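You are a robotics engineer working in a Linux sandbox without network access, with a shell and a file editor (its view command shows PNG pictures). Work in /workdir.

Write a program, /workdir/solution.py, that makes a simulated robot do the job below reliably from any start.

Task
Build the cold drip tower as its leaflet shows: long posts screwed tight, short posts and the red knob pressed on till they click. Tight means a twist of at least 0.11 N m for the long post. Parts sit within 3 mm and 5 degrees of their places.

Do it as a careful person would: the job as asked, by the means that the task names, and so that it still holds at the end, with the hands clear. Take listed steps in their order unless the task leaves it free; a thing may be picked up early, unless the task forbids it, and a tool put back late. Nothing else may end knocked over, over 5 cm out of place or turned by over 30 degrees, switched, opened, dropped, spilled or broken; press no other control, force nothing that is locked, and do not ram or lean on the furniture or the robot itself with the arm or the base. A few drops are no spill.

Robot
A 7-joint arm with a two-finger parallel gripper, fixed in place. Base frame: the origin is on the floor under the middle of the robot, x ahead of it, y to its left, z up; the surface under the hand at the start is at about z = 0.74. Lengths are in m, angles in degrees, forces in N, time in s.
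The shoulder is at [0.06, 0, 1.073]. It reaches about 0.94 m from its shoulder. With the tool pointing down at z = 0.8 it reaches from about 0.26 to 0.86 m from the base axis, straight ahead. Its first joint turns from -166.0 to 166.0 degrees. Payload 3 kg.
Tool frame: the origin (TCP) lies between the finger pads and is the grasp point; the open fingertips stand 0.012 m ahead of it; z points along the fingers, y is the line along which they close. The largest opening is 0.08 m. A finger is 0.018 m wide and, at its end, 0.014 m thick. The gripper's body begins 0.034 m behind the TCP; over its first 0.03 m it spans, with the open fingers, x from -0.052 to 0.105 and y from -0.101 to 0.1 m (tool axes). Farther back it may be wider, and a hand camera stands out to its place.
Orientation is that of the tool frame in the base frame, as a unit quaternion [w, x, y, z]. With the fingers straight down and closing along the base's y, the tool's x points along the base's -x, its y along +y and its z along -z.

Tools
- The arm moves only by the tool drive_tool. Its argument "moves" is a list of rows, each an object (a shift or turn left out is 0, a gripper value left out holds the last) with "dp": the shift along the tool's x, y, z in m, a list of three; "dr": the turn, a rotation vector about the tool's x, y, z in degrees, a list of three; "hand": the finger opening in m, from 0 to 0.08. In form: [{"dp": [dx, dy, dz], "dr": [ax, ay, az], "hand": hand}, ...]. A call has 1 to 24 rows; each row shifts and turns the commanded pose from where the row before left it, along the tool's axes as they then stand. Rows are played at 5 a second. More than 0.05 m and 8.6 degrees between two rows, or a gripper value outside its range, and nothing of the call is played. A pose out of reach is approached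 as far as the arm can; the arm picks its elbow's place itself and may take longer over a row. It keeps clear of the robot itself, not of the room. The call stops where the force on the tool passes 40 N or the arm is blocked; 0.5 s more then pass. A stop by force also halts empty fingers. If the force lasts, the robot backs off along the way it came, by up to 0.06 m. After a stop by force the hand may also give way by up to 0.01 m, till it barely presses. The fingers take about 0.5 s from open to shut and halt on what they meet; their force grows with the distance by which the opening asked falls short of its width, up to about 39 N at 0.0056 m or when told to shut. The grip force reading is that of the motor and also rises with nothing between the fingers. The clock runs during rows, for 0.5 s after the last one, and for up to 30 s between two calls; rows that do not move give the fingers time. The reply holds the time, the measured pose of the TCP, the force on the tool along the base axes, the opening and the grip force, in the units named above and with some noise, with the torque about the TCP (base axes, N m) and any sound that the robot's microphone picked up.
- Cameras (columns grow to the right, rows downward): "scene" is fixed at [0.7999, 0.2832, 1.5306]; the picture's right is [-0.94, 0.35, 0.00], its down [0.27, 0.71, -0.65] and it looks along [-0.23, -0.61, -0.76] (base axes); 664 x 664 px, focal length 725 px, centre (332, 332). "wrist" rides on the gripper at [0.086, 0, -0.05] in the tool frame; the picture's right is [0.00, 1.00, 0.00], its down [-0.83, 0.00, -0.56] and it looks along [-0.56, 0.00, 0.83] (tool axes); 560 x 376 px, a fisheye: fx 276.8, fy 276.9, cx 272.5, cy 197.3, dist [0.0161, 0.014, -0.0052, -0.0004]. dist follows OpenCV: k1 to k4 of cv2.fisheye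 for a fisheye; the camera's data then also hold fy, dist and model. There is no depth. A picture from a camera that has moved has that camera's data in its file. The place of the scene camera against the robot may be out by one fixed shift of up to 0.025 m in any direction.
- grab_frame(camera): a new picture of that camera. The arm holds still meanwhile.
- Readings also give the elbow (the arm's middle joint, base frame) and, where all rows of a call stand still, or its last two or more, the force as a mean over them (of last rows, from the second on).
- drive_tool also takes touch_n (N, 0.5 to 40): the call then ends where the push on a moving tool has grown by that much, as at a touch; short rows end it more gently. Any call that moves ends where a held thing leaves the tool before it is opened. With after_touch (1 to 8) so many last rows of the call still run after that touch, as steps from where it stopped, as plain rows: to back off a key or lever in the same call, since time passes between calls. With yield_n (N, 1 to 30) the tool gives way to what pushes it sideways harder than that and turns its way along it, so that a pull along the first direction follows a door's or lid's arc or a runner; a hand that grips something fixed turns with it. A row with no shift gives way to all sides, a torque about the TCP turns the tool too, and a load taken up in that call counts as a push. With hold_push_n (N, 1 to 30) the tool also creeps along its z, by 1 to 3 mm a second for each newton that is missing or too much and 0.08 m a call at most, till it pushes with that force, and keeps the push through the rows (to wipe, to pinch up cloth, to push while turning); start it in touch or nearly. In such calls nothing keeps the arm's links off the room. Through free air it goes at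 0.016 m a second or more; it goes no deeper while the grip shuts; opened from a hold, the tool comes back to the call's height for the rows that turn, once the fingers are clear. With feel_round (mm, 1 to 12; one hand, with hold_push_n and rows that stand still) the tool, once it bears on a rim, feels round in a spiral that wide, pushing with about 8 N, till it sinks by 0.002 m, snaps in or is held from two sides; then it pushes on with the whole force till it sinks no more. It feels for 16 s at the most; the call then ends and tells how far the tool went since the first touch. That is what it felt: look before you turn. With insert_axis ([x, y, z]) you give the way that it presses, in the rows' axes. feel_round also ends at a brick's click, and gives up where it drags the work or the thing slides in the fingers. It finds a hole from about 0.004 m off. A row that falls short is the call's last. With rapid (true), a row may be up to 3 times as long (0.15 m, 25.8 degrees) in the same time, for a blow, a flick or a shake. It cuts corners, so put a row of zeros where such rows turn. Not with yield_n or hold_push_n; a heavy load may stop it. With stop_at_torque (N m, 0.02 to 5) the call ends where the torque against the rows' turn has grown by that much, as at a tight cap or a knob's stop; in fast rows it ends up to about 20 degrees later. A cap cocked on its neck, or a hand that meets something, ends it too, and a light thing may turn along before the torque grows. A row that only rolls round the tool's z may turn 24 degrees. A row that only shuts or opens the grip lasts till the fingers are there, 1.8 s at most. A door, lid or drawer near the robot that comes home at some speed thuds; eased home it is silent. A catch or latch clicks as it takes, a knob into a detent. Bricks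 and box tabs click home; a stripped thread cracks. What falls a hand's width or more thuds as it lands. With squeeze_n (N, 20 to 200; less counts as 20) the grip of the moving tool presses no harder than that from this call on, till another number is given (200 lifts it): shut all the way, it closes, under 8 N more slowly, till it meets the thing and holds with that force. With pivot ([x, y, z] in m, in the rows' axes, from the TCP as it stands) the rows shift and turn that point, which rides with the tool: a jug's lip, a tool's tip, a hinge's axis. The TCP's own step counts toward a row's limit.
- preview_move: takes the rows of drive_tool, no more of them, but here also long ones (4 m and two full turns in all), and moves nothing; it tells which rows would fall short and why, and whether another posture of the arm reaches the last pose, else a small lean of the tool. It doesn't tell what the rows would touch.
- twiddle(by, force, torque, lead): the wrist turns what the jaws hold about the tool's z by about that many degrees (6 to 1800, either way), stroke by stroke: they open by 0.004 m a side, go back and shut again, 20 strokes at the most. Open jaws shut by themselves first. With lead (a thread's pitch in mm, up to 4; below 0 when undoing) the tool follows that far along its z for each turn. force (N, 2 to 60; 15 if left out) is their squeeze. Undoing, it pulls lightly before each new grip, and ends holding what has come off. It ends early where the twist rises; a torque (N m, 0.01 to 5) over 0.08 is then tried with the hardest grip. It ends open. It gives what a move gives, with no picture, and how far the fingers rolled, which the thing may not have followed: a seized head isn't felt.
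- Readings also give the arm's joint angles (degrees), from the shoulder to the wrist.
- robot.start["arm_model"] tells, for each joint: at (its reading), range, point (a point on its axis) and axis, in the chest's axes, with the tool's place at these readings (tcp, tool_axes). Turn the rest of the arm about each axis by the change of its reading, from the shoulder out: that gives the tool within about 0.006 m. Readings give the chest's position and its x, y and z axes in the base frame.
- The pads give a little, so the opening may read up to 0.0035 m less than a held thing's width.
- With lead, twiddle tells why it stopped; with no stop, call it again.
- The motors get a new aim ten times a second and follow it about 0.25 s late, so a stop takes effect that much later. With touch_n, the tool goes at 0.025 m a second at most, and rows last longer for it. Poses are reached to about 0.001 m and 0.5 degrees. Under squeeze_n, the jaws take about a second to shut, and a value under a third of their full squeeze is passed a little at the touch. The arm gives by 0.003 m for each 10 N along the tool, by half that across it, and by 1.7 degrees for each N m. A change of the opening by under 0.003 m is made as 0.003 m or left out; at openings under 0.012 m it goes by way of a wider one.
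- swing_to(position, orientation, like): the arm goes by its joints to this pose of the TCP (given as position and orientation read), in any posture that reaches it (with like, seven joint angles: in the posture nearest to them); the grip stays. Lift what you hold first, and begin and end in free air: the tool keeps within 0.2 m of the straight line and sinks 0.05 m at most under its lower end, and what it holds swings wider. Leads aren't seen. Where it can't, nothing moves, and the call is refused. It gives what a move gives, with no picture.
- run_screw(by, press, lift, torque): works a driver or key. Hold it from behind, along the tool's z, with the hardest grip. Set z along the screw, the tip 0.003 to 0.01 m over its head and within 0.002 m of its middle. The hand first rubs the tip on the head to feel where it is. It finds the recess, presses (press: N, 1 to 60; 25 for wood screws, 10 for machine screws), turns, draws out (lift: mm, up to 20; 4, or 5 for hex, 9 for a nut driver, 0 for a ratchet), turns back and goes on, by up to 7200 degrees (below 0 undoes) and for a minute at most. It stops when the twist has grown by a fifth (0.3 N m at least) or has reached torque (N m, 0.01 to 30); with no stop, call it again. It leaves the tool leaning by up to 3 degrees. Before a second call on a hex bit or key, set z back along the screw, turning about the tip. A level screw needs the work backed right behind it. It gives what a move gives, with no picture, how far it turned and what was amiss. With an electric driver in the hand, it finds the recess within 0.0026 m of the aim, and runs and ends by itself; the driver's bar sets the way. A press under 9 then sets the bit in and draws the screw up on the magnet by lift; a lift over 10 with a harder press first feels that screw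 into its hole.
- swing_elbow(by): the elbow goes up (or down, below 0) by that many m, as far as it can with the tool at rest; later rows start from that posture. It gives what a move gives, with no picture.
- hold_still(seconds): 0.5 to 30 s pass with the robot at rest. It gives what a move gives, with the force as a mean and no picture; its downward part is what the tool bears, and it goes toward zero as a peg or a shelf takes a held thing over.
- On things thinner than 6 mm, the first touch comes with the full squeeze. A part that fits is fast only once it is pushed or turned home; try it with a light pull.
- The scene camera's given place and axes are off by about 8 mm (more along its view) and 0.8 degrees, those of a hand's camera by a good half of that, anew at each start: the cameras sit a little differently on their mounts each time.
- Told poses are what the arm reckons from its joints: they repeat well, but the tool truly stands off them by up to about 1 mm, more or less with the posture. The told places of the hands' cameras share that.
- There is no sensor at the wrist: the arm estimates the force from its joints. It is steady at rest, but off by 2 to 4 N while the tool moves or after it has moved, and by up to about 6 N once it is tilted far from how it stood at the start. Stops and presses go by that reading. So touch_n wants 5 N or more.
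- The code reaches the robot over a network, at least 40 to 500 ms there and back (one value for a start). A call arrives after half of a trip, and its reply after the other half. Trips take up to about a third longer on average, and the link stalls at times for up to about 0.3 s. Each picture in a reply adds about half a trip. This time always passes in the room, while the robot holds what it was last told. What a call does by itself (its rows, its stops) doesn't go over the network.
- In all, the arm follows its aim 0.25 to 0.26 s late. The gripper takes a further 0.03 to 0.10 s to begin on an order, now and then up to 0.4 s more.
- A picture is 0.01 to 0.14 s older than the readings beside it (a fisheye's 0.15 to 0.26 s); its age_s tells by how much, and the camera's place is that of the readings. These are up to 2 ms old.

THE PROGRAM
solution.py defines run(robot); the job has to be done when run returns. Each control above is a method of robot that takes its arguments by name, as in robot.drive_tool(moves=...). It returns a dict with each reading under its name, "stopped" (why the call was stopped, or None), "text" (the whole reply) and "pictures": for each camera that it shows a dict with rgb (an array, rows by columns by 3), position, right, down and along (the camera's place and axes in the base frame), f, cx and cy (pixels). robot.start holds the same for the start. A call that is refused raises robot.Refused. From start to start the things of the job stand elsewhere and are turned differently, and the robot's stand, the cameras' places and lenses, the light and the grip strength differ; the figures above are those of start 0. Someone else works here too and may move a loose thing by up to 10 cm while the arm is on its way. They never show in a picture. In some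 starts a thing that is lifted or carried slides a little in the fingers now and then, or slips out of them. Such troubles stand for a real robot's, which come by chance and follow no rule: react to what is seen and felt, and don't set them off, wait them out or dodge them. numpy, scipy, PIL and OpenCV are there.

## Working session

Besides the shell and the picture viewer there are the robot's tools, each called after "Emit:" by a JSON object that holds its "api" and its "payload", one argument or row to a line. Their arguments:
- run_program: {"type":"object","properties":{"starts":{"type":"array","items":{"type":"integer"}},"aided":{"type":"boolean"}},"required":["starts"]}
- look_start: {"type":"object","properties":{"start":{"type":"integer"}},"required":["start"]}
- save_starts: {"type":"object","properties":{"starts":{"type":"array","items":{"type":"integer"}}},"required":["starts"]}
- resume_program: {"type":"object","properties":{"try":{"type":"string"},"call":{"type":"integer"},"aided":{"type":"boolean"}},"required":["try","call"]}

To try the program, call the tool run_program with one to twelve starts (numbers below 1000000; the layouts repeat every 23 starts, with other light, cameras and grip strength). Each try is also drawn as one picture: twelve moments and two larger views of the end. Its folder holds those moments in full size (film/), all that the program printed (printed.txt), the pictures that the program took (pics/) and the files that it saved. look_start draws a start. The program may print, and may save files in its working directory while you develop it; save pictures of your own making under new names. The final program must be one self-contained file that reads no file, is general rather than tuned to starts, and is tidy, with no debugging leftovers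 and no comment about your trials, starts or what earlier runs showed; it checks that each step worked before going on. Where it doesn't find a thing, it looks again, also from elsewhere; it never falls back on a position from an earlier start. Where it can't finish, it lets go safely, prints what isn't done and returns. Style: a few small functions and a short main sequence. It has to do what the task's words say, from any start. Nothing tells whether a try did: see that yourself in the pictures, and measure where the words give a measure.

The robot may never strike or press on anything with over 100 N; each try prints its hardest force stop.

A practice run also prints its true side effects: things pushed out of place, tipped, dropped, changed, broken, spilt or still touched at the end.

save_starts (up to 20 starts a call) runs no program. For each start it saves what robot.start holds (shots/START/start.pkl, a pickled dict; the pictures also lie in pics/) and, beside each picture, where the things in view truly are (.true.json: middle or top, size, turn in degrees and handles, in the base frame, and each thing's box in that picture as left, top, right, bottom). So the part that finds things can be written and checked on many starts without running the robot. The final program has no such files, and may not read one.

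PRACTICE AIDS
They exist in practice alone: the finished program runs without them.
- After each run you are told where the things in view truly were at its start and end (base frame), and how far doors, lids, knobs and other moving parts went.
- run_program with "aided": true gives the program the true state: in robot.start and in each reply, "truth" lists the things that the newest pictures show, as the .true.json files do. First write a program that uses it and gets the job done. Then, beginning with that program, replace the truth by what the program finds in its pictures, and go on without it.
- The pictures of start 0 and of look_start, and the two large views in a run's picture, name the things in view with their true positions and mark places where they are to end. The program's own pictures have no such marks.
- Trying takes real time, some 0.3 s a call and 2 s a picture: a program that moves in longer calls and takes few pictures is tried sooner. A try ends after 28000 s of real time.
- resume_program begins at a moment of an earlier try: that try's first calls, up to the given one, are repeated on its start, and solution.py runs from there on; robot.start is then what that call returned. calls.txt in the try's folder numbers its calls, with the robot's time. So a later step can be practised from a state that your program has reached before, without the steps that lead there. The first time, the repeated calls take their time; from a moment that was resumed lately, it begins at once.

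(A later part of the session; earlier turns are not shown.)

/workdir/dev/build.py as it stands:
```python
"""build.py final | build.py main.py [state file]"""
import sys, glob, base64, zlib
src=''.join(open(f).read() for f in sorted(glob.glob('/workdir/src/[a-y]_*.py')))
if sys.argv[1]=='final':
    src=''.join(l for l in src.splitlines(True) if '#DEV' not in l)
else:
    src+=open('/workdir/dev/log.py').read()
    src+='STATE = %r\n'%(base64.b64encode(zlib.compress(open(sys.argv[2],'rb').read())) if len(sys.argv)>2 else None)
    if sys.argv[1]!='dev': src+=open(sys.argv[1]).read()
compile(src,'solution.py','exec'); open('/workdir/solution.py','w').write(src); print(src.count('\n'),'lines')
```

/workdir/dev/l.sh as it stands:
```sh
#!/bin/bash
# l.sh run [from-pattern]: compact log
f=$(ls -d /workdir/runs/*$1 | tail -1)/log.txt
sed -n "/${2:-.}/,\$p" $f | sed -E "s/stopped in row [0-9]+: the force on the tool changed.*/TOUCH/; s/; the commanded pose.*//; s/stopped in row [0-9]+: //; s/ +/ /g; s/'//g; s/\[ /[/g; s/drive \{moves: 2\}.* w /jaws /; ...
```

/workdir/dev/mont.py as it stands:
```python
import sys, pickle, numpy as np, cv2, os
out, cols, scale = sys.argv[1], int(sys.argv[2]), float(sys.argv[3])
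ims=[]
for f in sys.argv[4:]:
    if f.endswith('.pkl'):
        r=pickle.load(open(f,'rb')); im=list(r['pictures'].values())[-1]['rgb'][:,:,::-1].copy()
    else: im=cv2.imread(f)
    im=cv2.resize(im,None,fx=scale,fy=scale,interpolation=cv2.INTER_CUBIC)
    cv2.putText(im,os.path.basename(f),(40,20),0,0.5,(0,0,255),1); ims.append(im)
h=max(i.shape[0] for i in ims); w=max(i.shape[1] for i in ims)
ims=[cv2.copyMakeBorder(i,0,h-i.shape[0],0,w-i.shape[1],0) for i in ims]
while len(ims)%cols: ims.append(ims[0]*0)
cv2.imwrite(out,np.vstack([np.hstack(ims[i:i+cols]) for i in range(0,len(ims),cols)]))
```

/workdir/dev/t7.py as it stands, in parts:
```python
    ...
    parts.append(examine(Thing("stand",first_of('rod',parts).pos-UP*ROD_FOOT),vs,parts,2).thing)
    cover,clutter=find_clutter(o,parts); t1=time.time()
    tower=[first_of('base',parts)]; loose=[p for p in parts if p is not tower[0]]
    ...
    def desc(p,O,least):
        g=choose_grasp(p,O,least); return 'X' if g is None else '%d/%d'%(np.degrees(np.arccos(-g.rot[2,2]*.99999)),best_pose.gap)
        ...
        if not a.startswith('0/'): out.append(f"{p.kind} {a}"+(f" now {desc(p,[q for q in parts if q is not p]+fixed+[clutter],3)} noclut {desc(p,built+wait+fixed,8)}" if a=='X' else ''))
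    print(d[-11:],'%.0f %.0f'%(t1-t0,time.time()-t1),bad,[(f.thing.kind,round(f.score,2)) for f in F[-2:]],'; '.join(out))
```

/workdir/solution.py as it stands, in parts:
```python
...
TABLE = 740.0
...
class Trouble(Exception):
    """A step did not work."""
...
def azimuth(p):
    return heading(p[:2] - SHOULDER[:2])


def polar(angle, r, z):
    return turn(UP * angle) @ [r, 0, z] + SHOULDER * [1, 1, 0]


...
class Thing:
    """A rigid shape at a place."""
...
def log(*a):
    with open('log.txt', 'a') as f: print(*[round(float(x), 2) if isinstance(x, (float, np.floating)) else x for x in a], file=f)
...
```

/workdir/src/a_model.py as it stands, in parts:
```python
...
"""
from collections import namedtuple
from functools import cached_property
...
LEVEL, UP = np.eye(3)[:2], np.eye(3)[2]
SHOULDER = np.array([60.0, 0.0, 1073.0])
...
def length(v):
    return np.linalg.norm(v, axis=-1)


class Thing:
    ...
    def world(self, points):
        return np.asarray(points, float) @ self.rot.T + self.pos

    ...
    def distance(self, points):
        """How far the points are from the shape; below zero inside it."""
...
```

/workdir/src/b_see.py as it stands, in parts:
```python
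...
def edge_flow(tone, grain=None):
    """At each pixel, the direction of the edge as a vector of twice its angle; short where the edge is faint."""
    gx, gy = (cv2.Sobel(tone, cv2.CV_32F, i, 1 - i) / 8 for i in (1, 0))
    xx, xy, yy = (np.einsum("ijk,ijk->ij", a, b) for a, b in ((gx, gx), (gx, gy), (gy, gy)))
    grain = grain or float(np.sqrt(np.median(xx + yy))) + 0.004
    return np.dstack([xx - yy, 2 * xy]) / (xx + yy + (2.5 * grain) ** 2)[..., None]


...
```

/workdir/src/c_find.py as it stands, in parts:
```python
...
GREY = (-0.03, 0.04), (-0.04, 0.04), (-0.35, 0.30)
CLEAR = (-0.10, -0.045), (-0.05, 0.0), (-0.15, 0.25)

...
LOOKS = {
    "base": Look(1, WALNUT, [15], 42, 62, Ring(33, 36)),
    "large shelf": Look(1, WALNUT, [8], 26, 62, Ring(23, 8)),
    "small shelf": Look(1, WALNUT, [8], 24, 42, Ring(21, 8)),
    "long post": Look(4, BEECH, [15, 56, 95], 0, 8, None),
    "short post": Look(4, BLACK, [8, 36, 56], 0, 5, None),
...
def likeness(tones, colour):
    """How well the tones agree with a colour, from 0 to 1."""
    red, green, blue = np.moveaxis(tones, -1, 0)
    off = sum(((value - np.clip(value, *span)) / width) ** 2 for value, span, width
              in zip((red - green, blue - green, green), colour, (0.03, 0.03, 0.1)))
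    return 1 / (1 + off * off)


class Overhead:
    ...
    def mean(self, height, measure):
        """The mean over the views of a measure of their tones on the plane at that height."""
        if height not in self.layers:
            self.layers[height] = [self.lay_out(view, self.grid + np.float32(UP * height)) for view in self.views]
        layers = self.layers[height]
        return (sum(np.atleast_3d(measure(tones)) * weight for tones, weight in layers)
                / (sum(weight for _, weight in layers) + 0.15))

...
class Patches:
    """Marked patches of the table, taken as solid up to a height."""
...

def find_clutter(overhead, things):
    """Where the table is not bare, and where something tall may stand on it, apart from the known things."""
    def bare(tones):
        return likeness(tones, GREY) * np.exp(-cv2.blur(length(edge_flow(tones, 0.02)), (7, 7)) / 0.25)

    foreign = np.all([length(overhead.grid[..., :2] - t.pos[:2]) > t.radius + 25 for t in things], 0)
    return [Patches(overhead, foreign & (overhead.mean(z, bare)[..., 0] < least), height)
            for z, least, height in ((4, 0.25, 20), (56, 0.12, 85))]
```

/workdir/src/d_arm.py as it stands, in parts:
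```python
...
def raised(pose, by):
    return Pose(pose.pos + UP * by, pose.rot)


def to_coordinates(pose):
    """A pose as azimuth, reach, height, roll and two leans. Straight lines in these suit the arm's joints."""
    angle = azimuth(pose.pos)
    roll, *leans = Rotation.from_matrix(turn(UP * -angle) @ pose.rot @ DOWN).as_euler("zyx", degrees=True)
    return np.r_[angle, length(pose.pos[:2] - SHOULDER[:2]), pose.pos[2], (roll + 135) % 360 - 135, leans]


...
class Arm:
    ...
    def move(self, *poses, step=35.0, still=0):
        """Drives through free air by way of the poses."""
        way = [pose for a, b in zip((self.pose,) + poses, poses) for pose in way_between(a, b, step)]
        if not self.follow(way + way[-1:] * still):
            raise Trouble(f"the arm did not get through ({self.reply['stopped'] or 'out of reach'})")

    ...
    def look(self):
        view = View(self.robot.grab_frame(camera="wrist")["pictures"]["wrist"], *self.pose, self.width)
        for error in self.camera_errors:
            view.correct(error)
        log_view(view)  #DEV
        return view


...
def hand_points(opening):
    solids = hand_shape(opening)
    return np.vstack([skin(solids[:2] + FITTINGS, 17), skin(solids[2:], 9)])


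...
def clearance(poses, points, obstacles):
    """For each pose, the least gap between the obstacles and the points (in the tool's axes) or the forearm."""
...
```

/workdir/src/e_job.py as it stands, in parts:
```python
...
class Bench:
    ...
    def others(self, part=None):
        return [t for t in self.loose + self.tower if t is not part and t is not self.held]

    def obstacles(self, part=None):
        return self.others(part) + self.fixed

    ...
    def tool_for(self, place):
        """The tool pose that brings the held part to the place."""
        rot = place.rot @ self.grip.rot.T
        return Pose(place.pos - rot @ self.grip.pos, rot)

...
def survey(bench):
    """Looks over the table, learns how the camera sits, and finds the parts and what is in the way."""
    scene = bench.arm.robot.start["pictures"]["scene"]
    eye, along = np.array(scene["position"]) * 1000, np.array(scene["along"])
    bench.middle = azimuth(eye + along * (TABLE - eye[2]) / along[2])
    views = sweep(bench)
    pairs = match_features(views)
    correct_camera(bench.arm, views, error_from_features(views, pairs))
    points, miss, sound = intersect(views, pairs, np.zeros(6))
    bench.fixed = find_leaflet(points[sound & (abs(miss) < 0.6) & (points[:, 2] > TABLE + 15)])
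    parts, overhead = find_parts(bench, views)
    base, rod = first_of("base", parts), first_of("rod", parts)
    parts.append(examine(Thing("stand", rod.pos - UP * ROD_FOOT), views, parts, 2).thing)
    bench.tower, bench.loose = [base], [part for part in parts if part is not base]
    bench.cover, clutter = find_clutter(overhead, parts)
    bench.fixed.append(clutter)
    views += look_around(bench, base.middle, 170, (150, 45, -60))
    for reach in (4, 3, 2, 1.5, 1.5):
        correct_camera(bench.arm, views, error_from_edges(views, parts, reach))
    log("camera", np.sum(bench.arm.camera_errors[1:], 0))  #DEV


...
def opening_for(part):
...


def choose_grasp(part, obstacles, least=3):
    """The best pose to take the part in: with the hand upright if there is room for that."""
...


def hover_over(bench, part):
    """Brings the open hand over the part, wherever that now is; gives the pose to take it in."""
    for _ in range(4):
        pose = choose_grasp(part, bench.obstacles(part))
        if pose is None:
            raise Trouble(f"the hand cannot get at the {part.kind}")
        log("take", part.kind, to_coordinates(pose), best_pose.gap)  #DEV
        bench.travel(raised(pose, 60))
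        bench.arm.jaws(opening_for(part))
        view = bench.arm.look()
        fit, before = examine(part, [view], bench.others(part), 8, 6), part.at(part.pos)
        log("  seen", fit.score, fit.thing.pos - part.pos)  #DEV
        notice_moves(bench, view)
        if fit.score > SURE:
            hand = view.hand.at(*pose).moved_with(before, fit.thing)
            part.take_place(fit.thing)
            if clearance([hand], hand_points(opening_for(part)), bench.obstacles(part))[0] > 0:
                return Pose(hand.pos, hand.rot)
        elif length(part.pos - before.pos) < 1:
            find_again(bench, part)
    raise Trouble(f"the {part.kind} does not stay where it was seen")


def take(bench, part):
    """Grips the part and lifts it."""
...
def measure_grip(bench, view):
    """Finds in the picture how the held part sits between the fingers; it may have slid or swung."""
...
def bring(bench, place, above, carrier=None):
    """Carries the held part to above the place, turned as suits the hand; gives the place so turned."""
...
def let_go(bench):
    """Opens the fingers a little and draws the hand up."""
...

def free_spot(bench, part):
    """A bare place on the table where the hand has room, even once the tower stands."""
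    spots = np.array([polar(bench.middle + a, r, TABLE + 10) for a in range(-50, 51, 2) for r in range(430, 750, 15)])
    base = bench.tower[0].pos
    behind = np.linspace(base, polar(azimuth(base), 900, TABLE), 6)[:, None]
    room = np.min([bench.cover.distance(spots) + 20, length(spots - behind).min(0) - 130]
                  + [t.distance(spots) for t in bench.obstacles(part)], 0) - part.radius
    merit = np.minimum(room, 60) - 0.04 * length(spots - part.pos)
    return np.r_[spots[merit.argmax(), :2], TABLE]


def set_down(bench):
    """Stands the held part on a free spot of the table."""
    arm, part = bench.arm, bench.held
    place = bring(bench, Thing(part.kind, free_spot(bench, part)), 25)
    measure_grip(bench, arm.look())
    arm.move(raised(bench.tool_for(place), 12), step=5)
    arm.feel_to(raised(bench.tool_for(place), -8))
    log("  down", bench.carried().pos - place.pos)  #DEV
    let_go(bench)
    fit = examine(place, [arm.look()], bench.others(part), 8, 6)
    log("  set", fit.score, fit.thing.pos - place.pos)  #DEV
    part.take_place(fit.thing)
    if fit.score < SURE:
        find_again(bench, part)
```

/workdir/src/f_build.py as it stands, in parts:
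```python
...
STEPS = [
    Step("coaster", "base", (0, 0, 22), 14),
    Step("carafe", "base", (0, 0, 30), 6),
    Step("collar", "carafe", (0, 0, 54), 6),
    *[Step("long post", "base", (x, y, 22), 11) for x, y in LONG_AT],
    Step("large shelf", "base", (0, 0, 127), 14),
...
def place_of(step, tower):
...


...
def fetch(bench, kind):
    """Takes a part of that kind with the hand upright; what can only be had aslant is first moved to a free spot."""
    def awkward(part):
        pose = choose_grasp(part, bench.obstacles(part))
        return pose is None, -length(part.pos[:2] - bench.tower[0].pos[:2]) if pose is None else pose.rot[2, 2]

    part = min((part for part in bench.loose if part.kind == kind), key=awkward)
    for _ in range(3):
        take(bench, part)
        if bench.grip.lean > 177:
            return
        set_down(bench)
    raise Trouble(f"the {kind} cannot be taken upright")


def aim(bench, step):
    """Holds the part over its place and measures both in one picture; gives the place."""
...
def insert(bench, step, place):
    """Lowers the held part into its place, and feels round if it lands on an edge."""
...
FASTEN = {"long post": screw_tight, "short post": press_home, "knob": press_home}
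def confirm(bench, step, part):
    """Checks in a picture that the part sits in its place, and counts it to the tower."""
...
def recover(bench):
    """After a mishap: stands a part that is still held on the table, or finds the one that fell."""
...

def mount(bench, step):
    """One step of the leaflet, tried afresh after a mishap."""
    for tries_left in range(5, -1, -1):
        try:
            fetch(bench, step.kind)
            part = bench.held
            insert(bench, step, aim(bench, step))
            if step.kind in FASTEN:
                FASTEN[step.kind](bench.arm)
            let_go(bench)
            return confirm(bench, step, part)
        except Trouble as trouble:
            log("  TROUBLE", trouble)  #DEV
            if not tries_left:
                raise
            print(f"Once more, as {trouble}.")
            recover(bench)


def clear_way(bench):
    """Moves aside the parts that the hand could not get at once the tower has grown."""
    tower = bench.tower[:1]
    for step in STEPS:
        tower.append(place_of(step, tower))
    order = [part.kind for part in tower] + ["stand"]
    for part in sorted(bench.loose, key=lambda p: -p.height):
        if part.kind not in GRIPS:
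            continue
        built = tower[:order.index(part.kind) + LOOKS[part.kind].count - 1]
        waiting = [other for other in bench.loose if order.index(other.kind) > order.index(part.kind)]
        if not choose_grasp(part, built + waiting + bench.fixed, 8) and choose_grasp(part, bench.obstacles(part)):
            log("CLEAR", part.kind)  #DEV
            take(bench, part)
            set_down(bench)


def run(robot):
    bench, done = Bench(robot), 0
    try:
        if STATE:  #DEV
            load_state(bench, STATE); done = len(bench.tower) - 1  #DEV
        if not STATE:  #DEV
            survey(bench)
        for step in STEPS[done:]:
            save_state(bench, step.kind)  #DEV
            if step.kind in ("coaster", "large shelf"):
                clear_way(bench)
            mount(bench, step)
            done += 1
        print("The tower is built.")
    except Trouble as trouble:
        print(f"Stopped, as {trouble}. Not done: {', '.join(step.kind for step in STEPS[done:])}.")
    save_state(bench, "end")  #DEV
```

```bash
cd /workdir && python - <<'EOF'
s=open('src/c_find.py').read()
a=s.index("def find_clutter")
s=s[:a]+'''def find_clutter(overhead, things):
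    """Apart from the known things: where the table is not seen to be bare, and where something tall stands on it."""
    def bare(tones):
        return likeness(tones, GREY) * np.exp(-cv2.blur(length(edge_flow(tones, 0.02)), (7, 7)) / 0.25)

    gaps = np.min([thing.distance(overhead.grid + UP * 20) for thing in things], 0)
    low, high, seen = (overhead.mean(z, measure)[..., 0] for z, measure in ((4, bare), (56, bare), (56, np.ones_like)))
    return (Patches(overhead, (gaps > 30) & (low < 0.25), 20),
            Patches(overhead, (gaps > 55) & (seen > 0.4) & (np.maximum(high, low) < 0.15 * seen), 65))
'''
open('src/c_find.py','w').write(s)
s=open('src/e_job.py').read()
s=s.replace("find_clutter(overhead, parts)","find_clutter(overhead, parts + bench.fixed)")
open('src/e_job.py','w').write(s)
s=open('src/a_model.py').read()
s=s.replace("import namedtuple","import Counter, namedtuple")
open('src/a_model.py','w').write(s)
s=open('dev/t7.py').read()
s=s.replace("find_clutter(o,parts)","find_clutter(o,parts+fixed)")
s=s.replace("""    print(d[-11:]""","""    im=np.clip(np.exp(o.mean(4,lambda t:t))*160-25,0,255).astype('u1')[:,:,::-1].copy(); im[clutter.gaps==0]=(0,0,255)
    for l in fixed[::2]:
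        h=l.solids[0].hy; cv2.polylines(im,[((l.world([[0,h,-306],[0,-h,-306],[0,-h,0],[0,h,0]])[:,:2]-clutter.corner)/2.5).astype(int)],1,(255,0,0))
    for p in loose[:-1]:
        if desc(p,[q for q in parts if q is not p]+fixed+[clutter],3)=='X': cv2.putText(im,'X%d'%length(p.pos[:2]-SHOULDER[:2]),tuple(((p.pos[:2]-clutter.corner)/2.5).astype(int).tolist()),0,.5,(0,255,0))
    cv2.imwrite('/tmp/ov_%s.png'%d[-7:],im[20:-10,70:-20])
    print(d[-11:]""").replace("'%.0f %.0f'%(t1-t0,time.time()-t1),bad,[(f.thing.kind,round(f.score,2)) for f in F[-2:]],'; '.join(out))","bad,'; '.join(o for o in out if 'X' in o or '48/' in o))")
open('dev/t7.py','w').write(s)
EOF
export OMP_NUM_THREADS=1; (python dev/t7.py runs/007_start{23,25,28,30} > /tmp/o1 &  python dev/t7.py runs/007_start{35,37,41,43} > /tmp/o2; wait); cat /tmp/o1 /tmp/o2; python dev/mont.py /tmp/a.jpg 4 1 /tmp/ov_*
```

```text
007_start23 [] spreader X now 10/4 noclut X
007_start25 [] small shelf X now 20/8 noclut X
007_start28 [] short post 48/16; coaster X now X noclut X
007_start30 [] spreader X now X noclut X
007_start35 [] small shelf X now 0/4 noclut X; spreader X now X noclut X
007_start37 [] short post 48/11; long post X now 48/5 noclut X
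007_start41 [] knob 48/14; long post X now X noclut X
007_start43 [] knob X now 10/4 noclut X; lid X now X noclut X; amber glass 48/10
```

View /tmp/a.jpg

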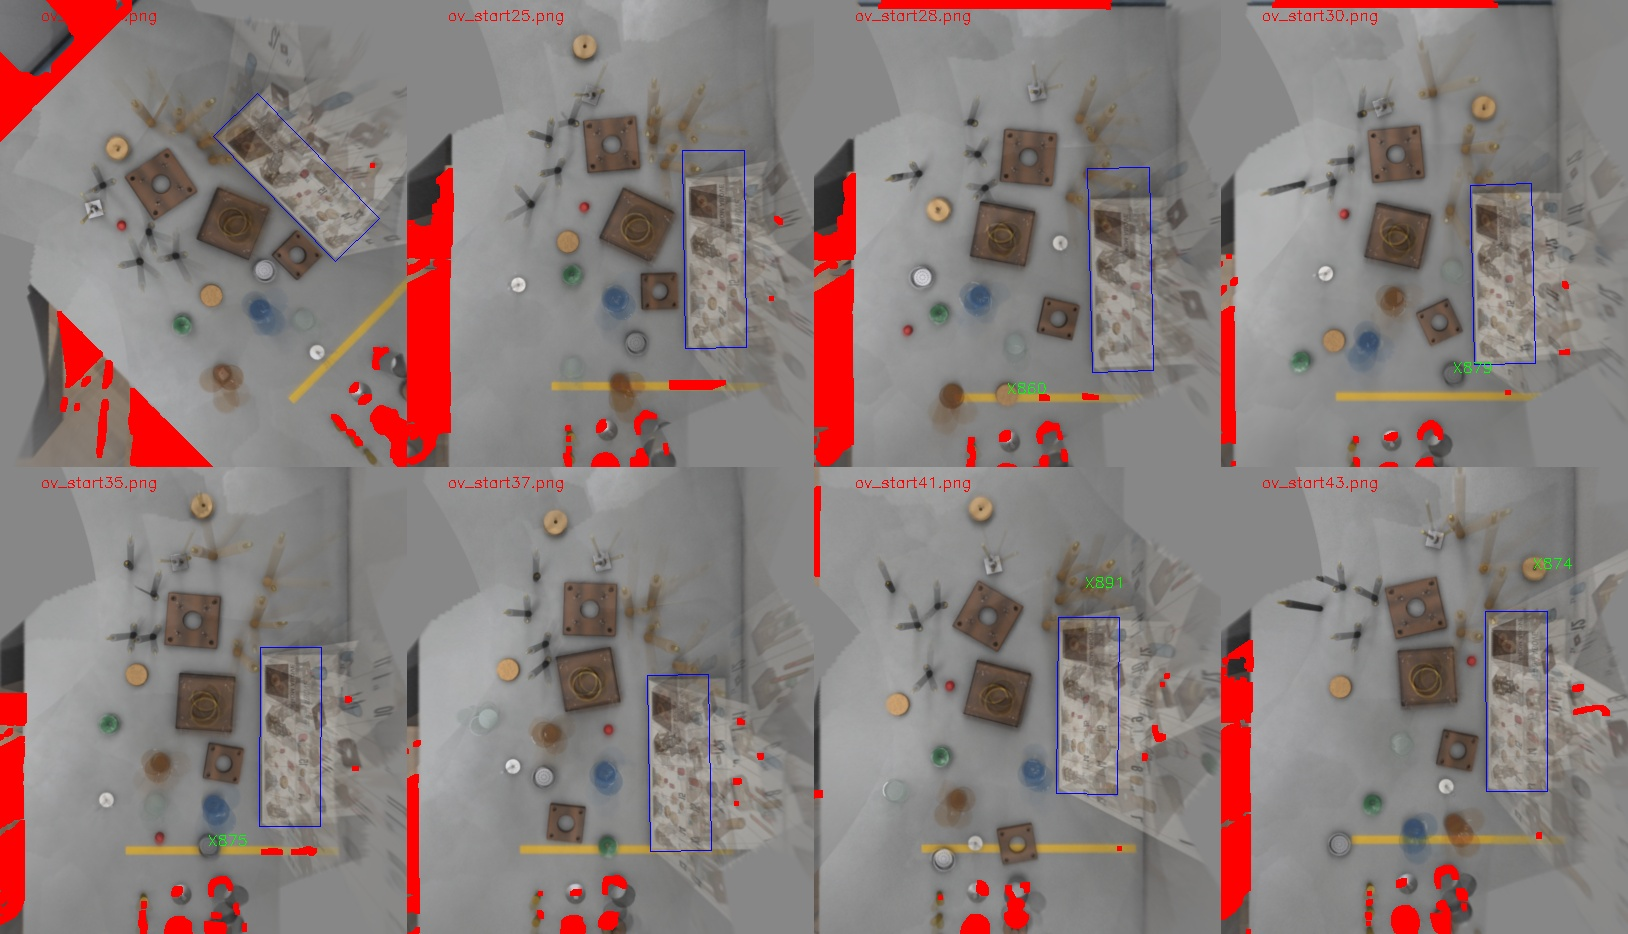

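```bash
cd /workdir && python - <<'EOF'
s=open('src/c_find.py').read()
s=s.replace("CLEAR = (","TAPE = (0.10, 0.24), (-0.90, -0.40), (-0.05, 0.45)\nCLEAR = (")
s=s.replace('''    low, high, seen = (overhead.mean(z, measure)[..., 0] for z, measure in ((4, bare), (56, bare), (56, np.ones_like)))
''','''    low, high, seen, tape = (overhead.mean(z, measure)[..., 0] for z, measure in (
        (4, bare), (56, bare), (56, np.ones_like), (4, lambda tones: cv2.blur(likeness(tones, TAPE), (15, 15)))))
''').replace("(seen > 0.4) & (np","(seen > 0.4) & (tape < 0.1) & (np")
open('src/c_find.py','w').write(s)

s=open('src/e_job.py').read()
s=s.replace('''    for _ in range(4):
        pose = choose_grasp(part, bench.obstacles(part))
        if pose is None:
            raise Trouble(f"the hand cannot get at the {part.kind}")
''','''    for _ in range(4):
        pose = make_room(bench, part)
''')
s=s.replace('''def hover_over(''','''def make_room(bench, part):
    """Moves aside loose parts until the hand can get at this one; gives the pose to take it in."""
    movable = [t for t in bench.loose if t is not part and t.kind not in ("rod", "stand")]
    for _ in range(5):
        pose = choose_grasp(part, bench.obstacles(part))
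        if pose:
            return pose
        pose = choose_grasp(part, [t for t in bench.obstacles(part) if t not in movable], 0)
        way = [raised(pose, by) for by in (0, 30, 70)] if pose else []
        blockers = [t for t in movable if way and clearance(way, hand_points(opening_for(part)), [t]).min() < 3]
        if pose and not blockers:
            return pose
        blocker = next((t for t in blockers if choose_grasp(t, bench.obstacles(t))), None)
        if blocker is None:
            break
        log("ROOM for", part.kind)  #DEV
        take(bench, blocker)
        set_down(bench, part)
    raise Trouble(f"the hand cannot get at the {part.kind}")


def hover_over(''')
a=s.index("def free_spot"); b=s.index("    measure_grip(bench, arm.look())\n    arm.move(raised(bench.tool_for(place), 12)")
s=s[:a]+'''def free_spot(bench, part, shunned):
    """A bare place on the table: clear of the tower, of the shunned part, and of the arm's way to far parts."""
    def lane(thing, r):
        return length(spots - np.linspace(thing.pos, polar(azimuth(thing.pos), r, TABLE), 6)[:, None]).min(0)

    spots = np.array([polar(bench.middle + a, r, TABLE + 10) for a in range(-54, 55, 2) for r in range(400, 760, 15)])
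    far = [t for t in bench.others(part) if t is shunned or length(t.pos[:2] - SHOULDER[:2]) > 800]
    room = np.min([bench.cover.distance(spots) + 20, lane(bench.tower[0], 900) - 130]
                  + [lane(t, min(650, length(t.pos[:2] - SHOULDER[:2]))) - 80 for t in far]
                  + [t.distance(spots) for t in bench.obstacles(part)], 0) - part.radius
    merit = np.minimum(room, 60) - 0.04 * length(spots - part.pos)
    log("  spot room", room[merit.argmax()])  #DEV
    return np.r_[spots[merit.argmax(), :2], TABLE]


def set_down(bench, shunned=None):
    """Stands the held part on a free spot of the table."""
    arm, part = bench.arm, bench.held
    place = bring(bench, Thing(part.kind, free_spot(bench, part, shunned)), 25)
'''+s[b:]
open('src/e_job.py','w').write(s)

s=open('src/f_build.py').read()
a=s.index("def clear_way"); b=s.index("def run(")
s=s[:a]+'''def clear_way(bench):
    """Moves aside the parts that would be hard to get at by their turn, unless the next few steps make that easier."""
    tower = list(bench.tower)
    for step in STEPS[len(tower) - 1:]:
        tower.append(place_of(step, tower))
    order = [part.kind for part in tower]

    def grasp_after(part, count):
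        waiting = [t for t in bench.loose if t is not part and t.kind not in order[:count]]
        return choose_grasp(part, tower[:count] + waiting + bench.fixed, 8)

    for part in sorted((t for t in bench.loose if t.kind not in ("rod", "stand")), key=lambda t: -t.height):
        its_turn = order.index(part.kind) + LOOKS[part.kind].count - 1
        late = grasp_after(part, its_turn)
        if late and tilt_of(late) < 25:
            continue
        now = choose_grasp(part, bench.obstacles(part), 8)
        if late and (not now or tilt_of(now) > tilt_of(late) - 15):
            continue
        if now or not grasp_after(part, min(its_turn, len(bench.tower) + 4)):
            log("CLEAR", part.kind)  #DEV
            take(bench, part)
            set_down(bench)


def mount(bench, step):
    """One step of the leaflet."""
    if len(bench.tower) in (1, 4, 8, 12):
        clear_way(bench)
    part = fetch(bench, step.kind)
    insert(bench, step, aim(bench, step))
    if step.kind in FASTEN:
        FASTEN[step.kind](bench.arm)
    let_go(bench)
    confirm(bench, step, part)


def persist(bench, step):
    """Does the step, and begins it afresh after a mishap."""
    for _ in range(5):
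        try:
            return mount(bench, step)
        except Trouble as trouble:
            log("  TROUBLE", trouble)  #DEV
            print(f"Once more, as {trouble}.")
            recover(bench)
    return mount(bench, step)


'''+s[b:]
a=s.index("def mount(bench, step):\n    \"\"\"One step of the leaflet, tried"); b=s.index("def clear_way")
s=s[:a]+s[b:]
s=s.replace('''            if step.kind in ("coaster", "large shelf"):
                clear_way(bench)
            mount(bench, step)
''','''            persist(bench, step)
''')
s=s.replace('''        pose = choose_grasp(part, bench.obstacles(part))
        return pose is None, -length(part.pos[:2] - bench.tower[0].pos[:2]) if pose is None else pose.rot[2, 2]
''','''        pose = choose_grasp(part, bench.obstacles(part))
        return tilt_of(pose) - min(20, *clearance([pose], hand_points(40), bench.obstacles(part))) if pose else 99
''').replace("def awkward(","def awkwardness(").replace("key=awkward)","key=awkwardness)").replace('''        if bench.grip.lean > 177:
            return
''','''        if bench.grip.lean > 177:
            return part
''')
open('src/f_build.py','w').write(s)
s=open('src/d_arm.py').read()
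s=s.replace('''def to_coordinates''','''def tilt_of(pose):
    return float(np.degrees(np.arccos(np.clip(-pose.rot[2, 2], -1, 1))))


def to_coordinates''')
open('src/d_arm.py','w').write(s)
EOF
python dev/build.py dev; python -m pyflakes solution.py 2>&1 | head
```

```text
1359 lines
python3.13: No module named pyflakes
```

Emit:
{"api": "run_program", "payload": {
  "starts": [5,7,20]
}}

```text
start 5: the program ran to its end; ended at 956 s after 324 calls; force stops 0; side effects: none; picture: runs/015_start5/film.png
truly, at the start (base frame, m): drip tower base middle [0.65, 0.213, 0.758], turned -79.0 degrees; cork coaster middle [0.661, 0.615, 0.744], turned 160.0 degrees; glass carafe middle [0.681, 0.489, 0.77], turned -125.0 degrees; carafe collar middle [0.493, 0.412, 0.748], turned -5.0 degrees; large shelf middle [0.715, 0.023, 0.75], turned -85.0 degrees; amber grounds glass middle [0.526, 0.611, 0.768], turned 101.0 degrees; filter disc middle [0.794, 0.236, 0.761], turned -39.0 degrees; spreader dish middle [0.45, 0.322, 0.747], turned -42.0 degrees; small shelf middle [0.789, 0.425, 0.745], turned -167.0 degrees; blue water glass middle [0.594, 0.366, 0.768], turned -5.0 degrees; valve rod middle [0.737, -0.141, 0.781], turned -102.0 degrees; water glass lid middle [0.491, 0.154, 0.747], turned 102.0 degrees; long post middle [0.864, 0.066, 0.799], turned 84.0 degrees; long post middle [0.82, 0.123, 0.799], turned 58.0 degrees; long post middle [0.875, -0.029, 0.799], turned 86.0 degrees; long post middle [0.843, -0.075, 0.799], turned 83.0 degrees
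truly, at the end (base frame, m): drip tower base middle [0.642, 0.204, 0.758], turned -83.0 degrees; cork coaster middle [0.643, 0.204, 0.766], turned 48.0 degrees; glass carafe middle [0.641, 0.203, 0.8], turned -133.0 degrees; carafe collar middle [0.641, 0.203, 0.831], turned -43.0 degrees; large shelf middle [0.715, 0.023, 0.75], turned -85.0 degrees; amber grounds glass middle [0.526, 0.611, 0.768], turned 101.0 degrees; filter disc middle [0.794, 0.236, 0.761], turned -39.0 degrees; spreader dish middle [0.45, 0.322, 0.747], turned -42.0 degrees; small shelf middle [0.789, 0.425, 0.745], turned -167.0 degrees; blue water glass middle [0.594, 0.366, 0.768], turned -5.0 degrees; valve rod middle [0.737, -0.141, 0.781], turned -102.0 degrees; water glass lid middle [0.491, 0.154, 0.747], turned 102.0 degrees; long post middle [0.699, 0.16, 0.822], turned -14.0 degrees; long post middle [0.585, 0.248, 0.822], turned 54.0 degrees; long post middle [0.598, 0.147, 0.822], turned 22.0 degrees; long post middle [0.686, 0.261, 0.822], turned 113.0 degrees
Once more, as the long post does not go into its place.
Once more, as the arm did not get through (stopped in row 4: the held thing left the tool; the commanded pose is now the measured one).
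Once more, as the large shelf did not come between the fingers.
Once more, as the large shelf did not come between the fingers.
Once more, as the large shelf did not come between the fingers.
Once more, as the large shelf did not come between the fingers.
Once more, as the large shelf did not come between the fingers.
Stopped, as the large shelf did not come between the fingers. Not done: large shelf, amber glass, filter, spreader, short post, short post, short post, short post, small shelf, blue glass, rod, lid, knob.

start 7: the program ran to its end; ended at 103 s after 39 calls; force stops 0; side effects: none; picture: runs/015_start7/film.png
truly, at the start (base frame, m): drip tower base middle [0.636, 0.171, 0.758], turned -77.0 degrees; cork coaster middle [0.476, 0.433, 0.744], turned -91.0 degrees; glass carafe middle [0.77, 0.26, 0.77], turned -20.0 degrees; carafe collar middle [0.395, 0.483, 0.748], turned -139.0 degrees; large shelf middle [0.632, -0.033, 0.75], turned -95.0 degrees; amber grounds glass middle [0.628, 0.322, 0.768], turned -114.0 degrees; filter disc middle [0.456, 0.265, 0.761], turned -18.0 degrees; spreader dish middle [0.774, 0.518, 0.747], turned 84.0 degrees; small shelf middle [0.74, 0.387, 0.745], turned 65.0 degrees; blue water glass middle [0.563, 0.433, 0.768], turned -22.0 degrees; valve rod middle [0.599, -0.151, 0.781], turned -110.0 degrees; water glass lid middle [0.85, -0.148, 0.747], turned 156.0 degrees; long post middle [0.767, 0.108, 0.799], turned 67.0 degrees; long post middle [0.839, 0.033, 0.799], turned 92.0 degrees; long post middle [0.806, -0.045, 0.799], turned 121.0 degrees; long post middle [0.724, -0.187, 0.799], turned 78.0 degrees
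truly, at the end (base frame, m): drip tower base middle [0.636, 0.171, 0.758], turned -77.0 degrees; cork coaster middle [0.476, 0.433, 0.744], turned -91.0 degrees; glass carafe middle [0.77, 0.26, 0.77], turned -20.0 degrees; carafe collar middle [0.395, 0.483, 0.748], turned -139.0 degrees; large shelf middle [0.632, -0.033, 0.75], turned -95.0 degrees; amber grounds glass middle [0.628, 0.322, 0.768], turned -114.0 degrees; filter disc middle [0.456, 0.265, 0.761], turned -18.0 degrees; spreader dish middle [0.774, 0.518, 0.747], turned 84.0 degrees; small shelf middle [0.74, 0.387, 0.745], turned 65.0 degrees; blue water glass middle [0.563, 0.433, 0.768], turned -22.0 degrees; valve rod middle [0.599, -0.151, 0.781], turned -110.0 degrees; water glass lid middle [0.85, -0.148, 0.747], turned 156.0 degrees; long post middle [0.767, 0.108, 0.799], turned 67.0 degrees; long post middle [0.839, 0.033, 0.799], turned 92.0 degrees; long post middle [0.806, -0.045, 0.799], turned 121.0 degrees; long post middle [0.724, -0.187, 0.799], turned 78.0 degrees
Once more, as the hand cannot get at the spreader.
Once more, as the hand cannot get at the spreader.
Once more, as the hand cannot get at the spreader.
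Once more, as the hand cannot get at the spreader.
Once more, as the hand cannot get at the spreader.
Stopped, as the hand cannot get at the spreader. Not done: coaster, carafe, collar, long post, long post, long post, long post, large shelf, amber glass, filter, spreader, short post, short post, short post, short post, small shelf, blue glass, rod, lid, knob.

start 20: the program ran to its end; ended at 648 s after 209 calls; force stops 0; side effects: none; picture: runs/015_start20/film.png
truly, at the start (base frame, m): drip tower base middle [0.669, 0.215, 0.758], turned -94.0 degrees; cork coaster middle [0.452, 0.242, 0.744], turned -31.0 degrees; glass carafe middle [0.604, 0.383, 0.77], turned 9.0 degrees; carafe collar middle [0.532, 0.532, 0.748], turned -12.0 degrees; large shelf middle [0.641, 0.043, 0.75], turned -12.0 degrees; amber grounds glass middle [0.735, 0.581, 0.768], turned -103.0 degrees; filter disc middle [0.716, 0.489, 0.761], turned 164.0 degrees; spreader dish middle [0.45, 0.634, 0.747], turned -143.0 degrees; small shelf middle [0.744, 0.4, 0.745], turned -78.0 degrees; blue water glass middle [0.634, 0.593, 0.768], turned -114.0 degrees; valve rod middle [0.688, -0.127, 0.781], turned -77.0 degrees; water glass lid middle [0.934, -0.053, 0.747], turned -118.0 degrees; long post middle [0.753, 0.106, 0.799], turned 97.0 degrees; long post middle [0.824, 0.036, 0.799], turned 53.0 degrees; long post middle [0.81, -0.054, 0.799], turned 89.0 degrees; long post middle [0.753, -0.14, 0.799], turned 86.0 degrees
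truly, at the end (base frame, m): drip tower base middle [0.668, 0.215, 0.758], turned -94.0 degrees; cork coaster middle [0.667, 0.216, 0.766], turned -50.0 degrees; glass carafe middle [0.667, 0.215, 0.8], turned -10.0 degrees; carafe collar middle [0.666, 0.215, 0.831], turned -31.0 degrees; large shelf middle [0.641, 0.043, 0.75], turned -12.0 degrees; amber grounds glass middle [0.735, 0.581, 0.768], turned -103.0 degrees; filter disc middle [0.716, 0.489, 0.761], turned 164.0 degrees; spreader dish middle [0.45, 0.634, 0.747], turned -143.0 degrees; small shelf middle [0.744, 0.4, 0.745], turned -78.0 degrees; blue water glass middle [0.634, 0.593, 0.768], turned -114.0 degrees; water glass lid middle [0.934, -0.053, 0.747], turned -118.0 degrees; long post middle [0.723, 0.262, 0.822], turned 98.0 degrees; long post middle [0.614, 0.168, 0.822], turned 74.0 degrees; long post middle [0.715, 0.16, 0.822], turned 104.0 degrees; long post middle [0.621, 0.27, 0.822], turned 114.0 degrees; short post middle [0.494, 0.111, 0.779], turned 58.0 degrees
Once more, as the large shelf did not come between the fingers.
Once more, as the large shelf did not come between the fingers.
Once more, as the large shelf did not come between the fingers.
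Once more, as the large shelf did not come between the fingers.
Once more, as the large shelf did not come between the fingers.
Stopped, as the large shelf did not come between the fingers. Not done: large shelf, amber glass, filter, spreader, short post, short post, short post, short post, small shelf, blue glass, rod, lid, knob.
```

```bash
cd /workdir && dev/l.sh 015_start5 | cut -c1-1900 | sed -E 's/\{by: 1440[^}]*\}//g; s/the twist at the wrist rose to the torque asked for/TIGHT/g; s/ view ([0-9]+)/v\1/g; s/#[0-9]+ jaws/j/g' | awk 'NR<=8{print} NR==9{print substr($0,1,500)}'; dev/l.sh 015_start7 | cut -c1-800
```

```text
v0|v1|v2|v3|v4|v5|v6|v7|v8| found [(blue glass, 0.51), (rod, 0.5), (amber glass, 0.47), (carafe, 0.23)]|v9|v10|v11| camera [-0.8 -0.3 0.4 0 0.1 -0.1 1.1]
== STATE call 24 coaster real 62| CLEAR short post| take short post [10.2 555.1 798. 45. 0. 0 ] 26.21| j 37.7 |v12| seen 0.66 [0.4 0.3 0 ]| #29 {touch_n: 7} [607. 97.4 798.4] F [1.5, -1.9, -0.5] w 37.7 |v13| at [0.1 -0.8 0.4] 0.61 [0. -0.1 0 ]| j 15.8 | spot room 60.69| bring [7.3 460. 798.5 47.6 -0.1 -0.1] 16.73|v14| grip 0.66 0.71 [0.3 0.5 -0.4]| #36 {touch_n: 6.0} [516.6 59.8 797.9] F [1.2, -1.7, 0.9] w 15.8 TOUCH| down [-0.4 1.3 -0.2]| j 26.9 |v15| set 0.75 [0 0.9 0 ]| CLEAR coaster| ROOM for coaster| take carafe [38.1 791.3 782. 45. 0. 0 ] 25.49| j 75.8 |v16| seen 0.34 [-0.6 0.8 0. ]| #46 {touch_n: 7} [682.2 489. 782.2] F [0.2, -0.6, -0.5] w 75.8 |v17| at [-0.2 0.3 0.2] 0.28 [-0.8 0.9 0. ]| j 52.8 | spot room 69.05| bring [61.4 729.9 782.1 51.9 0. 0. ] 29.84|v18| grip 0.31 0.38 [-0.4 0.7 -1.2]| #53 {touch_n: 6.0} [409.4 641.1 781.8] F [0.7, -3.2, 1.8] w 52.8 TOUCH| down [-0.4 0.1 0.9]| j 66.0 |v19| set 0.4 [0.2 -0.3 0. ]| take coaster [45.5 861. 756.9 162.8 -28.9 -8.5] 28.29| j 76.8 |v20| seen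 0.63 [-1.1 -0.7 0 ]| #62 {touch_n: 7} [662.3 613. 756.2] F [0.4, -0.9, -1.0] w 76.8 |v21| at [0.1 -0.6 -0.7] 0.29 [0.4 -0.9 0.3]| j 53.3 | spot room 64.45| bring [43.4 744.4 756.2 105. -8.5 -28.9] 18.27|v22| grip 0.65 0.68 [0.1 1.3 0.3]| #69 {touch_n: 6.0} [601.6 513.1 756.3] F [2.1, -1.9, 1.0] w 53.3 TOUCH| down [0.5 0.2 -0.1]| j 66.2 |v23| set 0.7 [0.1 0.6 0 ]| take coaster [43.4 745.5 755.5 75. 0. 0 ] 36.1| j 76.3 |v24| seen 0.58 [0. 0.1 0 ]| #78 {touch_n: 7} [601.4 512.5 755.4] F [0.0, -1.4, -0.2] w 76.3 |v25| at [0.1 -0.2 -0.1] 0.51 [-0.8 0. 0. ]| j 52.8 | bring [19.7 627.7 777.5 48.7 0 0. ] 62.88|v26| grip 0.67 0.68 [0.3 0.8 -0.5]| tower 0.62 [0.2 0.4] 0.1| #85 {touch_n: 6.0} [651.9 212.4 789.2] F [0.6, -0.7, 0.8] w 52
== STATE call 89 carafe real 140| take carafe [61.4 729.8 782. 45. 0. 0 ] 25.73| j 75.8 |v28| seen 0.43 [0.1 -0.3 0. ]| #95 {touch_n: 7} [409.3 640.6 782.1] F [1.1, -1.5, -0.3] w 75.8 |v29| at [-0.2 0.2 0.1] 0.31 [-1.7 0.7 0. ]| j 52.8 | bring [19.8 627.6 812.3 52.2 0. -0.2] 30.55|v30| grip 0.37 0.19 [-1.9 0. -0.2]| tower 0.62 [0.3 0.2] -0.04| #103 {touch_n: 6.0} [651. 211.3 811.9] F [0.3, -0.6, 1.0] w 52.8 TOUCH| down [0.6 0.4 -0.2]| j 66.0 |v31| tower 0.69 [0. 0.] 0.04| placed 0.45 [-0.4 -0.7 0.3] 0.48
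== STATE call 107 collar real 168| take collar [43.4 597.9 758. 60. 0. 0 ] 18.88| j 68.9 |v32| seen 0.61 [-0.1 0.5 0. ]| #112 {touch_n: 7} [494.7 411.3 758. ] F [0.5, -1.2, 1.2] w 68.9 |v33| at [0.6 -0.3 0 ] 0.61 [-0.3 0.3 0 ]| j 44.2 | bring [19.8 628.4 841.9 49.3 0.2 -0.2] 53.83|v34| grip 0.73 0.72 [0.6 0.2 -0.1]| tower 0.67 [0 -0.3] -0.03| carrier 0.44 [-0.4 -0.7]| #119 {touch_n: 6.0} [652. 211.6 842.2] F [1.2, -0.7, 2.0] w 43.9 TOUCH| down [0.6 -0.2 0.4]| j 58.1 |v35| tower 0.74 [-0.2 0. ] -0.01| placed 0.68 [0.7 0.2 0.1] 0.39
== STATE call 123 long post real 190| take long post [-5.7 786.3 837. 45. 0. 0 ] 30.0| j 43.9 |v36| seen 0.64 [-0.2 0.8 0 ]| #128 {touch_n: 7} [842.3 -76.2 836.7] F [0.7, -1.4, 1.0] w 43.9 |v37| at [0 0.4 -0.3] 0.54 [-0.6 0.3 0 ]| j 21.4 | bring [23.3 687.6 858.8 41.3 0.3 -0.1] 40.63|v38| grip 0.73 0.73 [-0.4 1.5 0.1]| tower 0.68 [0.1 0 ] -0.08| #136 {touch_n: 6.0} [693.4 271.4 861.5] F [-0.2, -0.9, -0.2] w 21.1 TOUCH| down [0.6 0.4 2.6]| #137 twidd  [693. 272.5 860.5] F [0.2, -3.1, 0.6] w 34.3 | rolled 1060.0| #138 twidd  [693. 272.1 860.8] F [1.5, -2.0, -0.6] w 34.3 TIGHT| rolled 2.0| j 34.3 |v39| tower 0.7 [0.5 0.6] -0.37| placed 0.69 [-0.1 0.5 -0.2] 0.22
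== STATE call 142 long post real 283| take long post [9. 770.2 837. 60. 0. 0 ] 15.69| j 44.4 |v40| seen 0.61 [-0.7 0.5 0 ]| #147 {touch_n: 7} [820.4 121.5 836.2] F [0.0, -2.5, -0.3] w 44.4 |v41| at [0.4 0.5 -0.8] 0.62 [-0.6 0.4 0. ]| j 21.6 | bring [25.5 590.5 858.2 38.6 -0.1 0. ] 19.61|v42| grip 0.65 0.71 [-0.2 -0.3 0.3]| tower 0.59 [0.2 0.4] -0.07| #154 {touch_n: 6.0} [592.6 254.5 861. ] F [0.8, -2.8, 1.1] w 21.4 TOUCH| down [0.5 -0.5 2.5]| #155 twidd  [592.7 254. 859.5] F [0.8, -0.6, 0.7] w 34.3 TIGHT| rolled 1022.0| j 34.3 |v43| tower 0.6 [-0.3 -0.4] -0.04| placed 0.73 [-0.8 0.6 0.2] 0.09
== STATE call 159 long post real 364| take long post [-2.2 816.2 837. 134.6 -7.1 -7.1] 26.92| j 44.2 |v44| seen 0.66 [-0.8 1.2 0 ]| #165 {touch_n: 7} [874.4 -30.7 836.5] F [1.0, -0.8, -0.1] w 44.2 |v45| at [-0.4 0.1 -0.5] 0.67 [-0.3 0. 0 ]| j 21.4 | spot room 61.04| bring [-18.6 745. 836.6 46.8 6.9 -7. ] 51.32|v46| grip 0.68 0.66 [1. 0.5 0.3]| #172 {touch_n: 6.0} [767.3 -237.5 836.7] F [-1.1, -1.4, 1.2] w 21.4 TOUCH| down [-0.2 -0.5 0. ]| j 34.3 |v47| set 0.7 [-0.8 -0.2 0 ]| take long post [-18.6 744.3 837. 45. 0. 0 ] 55.02| j 44.4 |v48| seen 0.7 [-0.1 -0.2 0 ]| #181 {touch_n: 7} [765.3 -238.2 836.4] F [0.8, -0.3, 0.7] w 44.4 |v49| at [0.1 -0.4 -0.6] 0.65 [-1. 0.1 0 ]| j 21.1 | bring [15.6 571.1 858.4 50.6 0.1 0.1] 38.26|v50| grip 0.7 0.71 [-0.7 0. -0.3]| tower 0.5 [0.3 1. ] 0.21| #189 {touch_n: 6.0} [610.6 153.4 867.6] F [0.5, -2.0, 0.9] w 21.1 TOUCH| down [-0.3 0.3 9.5]| #190 {hold_push_n: 8, feel_round: 4} [603.2 147.5 861.1] F [2.7, 2.6, 7.9] w 21.1 | FELT [-6. -5.2 3. ]| TROUBLE the long post does not go into its place| spot room 61.04| bring [-18.7 744.7 836.1 45. 0.1 0.1] 54.34|v51| grip 0.67 0.67 [1. 0.3 0.2]| #196 {touch_n: 6.0} [766.5 -237.8 836.5] F [0.2, -2.2, 1.8] w 21.1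 TOUCH| down [0.1 0.1 0.1]| j 34.3 |v52| set 0.67 [-0.7 -0.1 0 ]|v53|v54|v55| TOWER AGAIN 0.52 [-8.6 -10.1 0 ]| take long post [-18.6 744.4 837. 45. 0. 0 ] 55.03| j 44.2 |v56| seen 0.67 [0.3 0.1 0 ]| #213 {touch_n: 7} [765.8 -237.4 837.7] F [-0.3, -1.0, 0.6] w 44.2 |v57| at [0.1 0 0.7] 0.62 [-0.7 0.1 0 ]| j 21.1 | #216 drive {moves: 4} [766.4 -237.2 882.1] F [0.9, -1.9, -0.1] w 0.0 the held thing left the tool| TROUBLE the arm did not get through (the held thing left the tool| j 34.1 | j 79.9 |v58|v59|v60| AGAIN long post [(0.6
== STATE call 244 long post real 581| take long post [4.5 806.7 837. 149.6 -8.6 -5. ] 19.92| j 44.2 |v65| seen 0.63 [-1. 0.8 0 ]| #250 {touch_n: 7} [863.5 64.3 837.7] F [1.2, -2.8, 0.4] w 44.2 |v66| at [0.3 -0.1 0.7] 0.65 [0.5 0.4 0.1]| j 21.6 | spot room 65.52| bring [-12.6 594.8 837.8 47.6 6.7 -7.4] 59.2|v67| grip 0.68 0.69 [0.8 0.2 0.3]| #257 {touch_n: 6.0} [641.5 -129.5 837.7] F [-0.1, -2.8, 2.8] w 21.6 TOUCH| down [0.1 -0.4 -0.3]| j 33.6 |v68| set 0.7 [-0.9 -1. 0 ]| take long post [-12.7 594.3 837. 45. 0. 0 ] 53.61| j 43.4 |v69| seen 0.69 [0.1 -0.3 0 ]| #266 {touch_n: 7} [640. -130.8 836.6] F [1.3, -1.7, 0.3] w 43.4 |v70| at [0.1 0.1 -0.4] 0.68 [-0.6 0.3 0. ]| j 21.6 | bring [14. 659.6 858.8 40.1 0.3 0.1] 20.57|v71| grip 0.72 0.73 [-0.7 0.5 0.1]| tower 0.56 [-0.2 -0.1] 0.19| #273 {touch_n: 6.0} [700.3 159.1 861.8] F [0.9, -1.7, 1.3] w 21.6 TOUCH| down [0.5 0. 2.9]| #274 twidd  [700.2 157.9 860.9] F [0.7, -1.5, 0.6] w 34.3 TIGHT| rolled 1022.0| j 34.3 |v72| tower 0.78 [-0.2 -0.2] -0.35| placed 0.56 [0.1 -0.6 0 ] 0.1
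== STATE call 278 large shelf real 682| take large shelf [-1.9 658.8 754.5 6.8 0. 0 ] 16.86| j 65.3 |v73| seen 0.75 [0. 0.5 0. ]| #283 {touch_n: 7} [718.6 -21.8 754.7] F [0.3, -0.7, 1.4] w 65.3 |v74| at [0.1 -0.2 0.2] 0.0 [0. 0. -0.]| TROUBLE the large shelf did not come between the fingers| j 73.2 | take large shelf [-1.9 658.9 754.5 6.9 0. 0 ] 17.17| j 65.3 |v75| seen 0.76 [0. 0. -0.]| #291 {touch_n: 7} [718.7 -21.4 754.9] F [1.0, -0.1, 1.8] w 65.3 |v76| at [0.1 0.2 0.4] 0.0 [0. 0. -0.]| TROUB
 view 0| view 1| view 2| view 3| view 4| view 5| view 6| view 7| view 8| found [(amber glass, 0.48), (rod, 0.46), (spreader, 0.44), (carafe, 0.23)]| view 9| view 10| view 11| camera [-0.8 -0.9 0.3 -0.1 0.1 0 1.7]
== STATE call 29 coaster real 65| CLEAR spreader| TROUBLE the hand cannot get at the spreader| #30 jaws 79.9 | CLEAR spreader| TROUBLE the hand cannot get at the spreader| #32 jaws 79.9 | CLEAR spreader| TROUBLE the hand cannot get at the spreader| #34 jaws 79.9 | CLEAR spreader| TROUBLE the hand cannot get at the spreader| #36 jaws 79.9 | CLEAR spreader| TROUBLE the hand cannot get at the spreader| #38 jaws 79.9 | CLEAR spreader
== STATE call 39 end real 77| 
```

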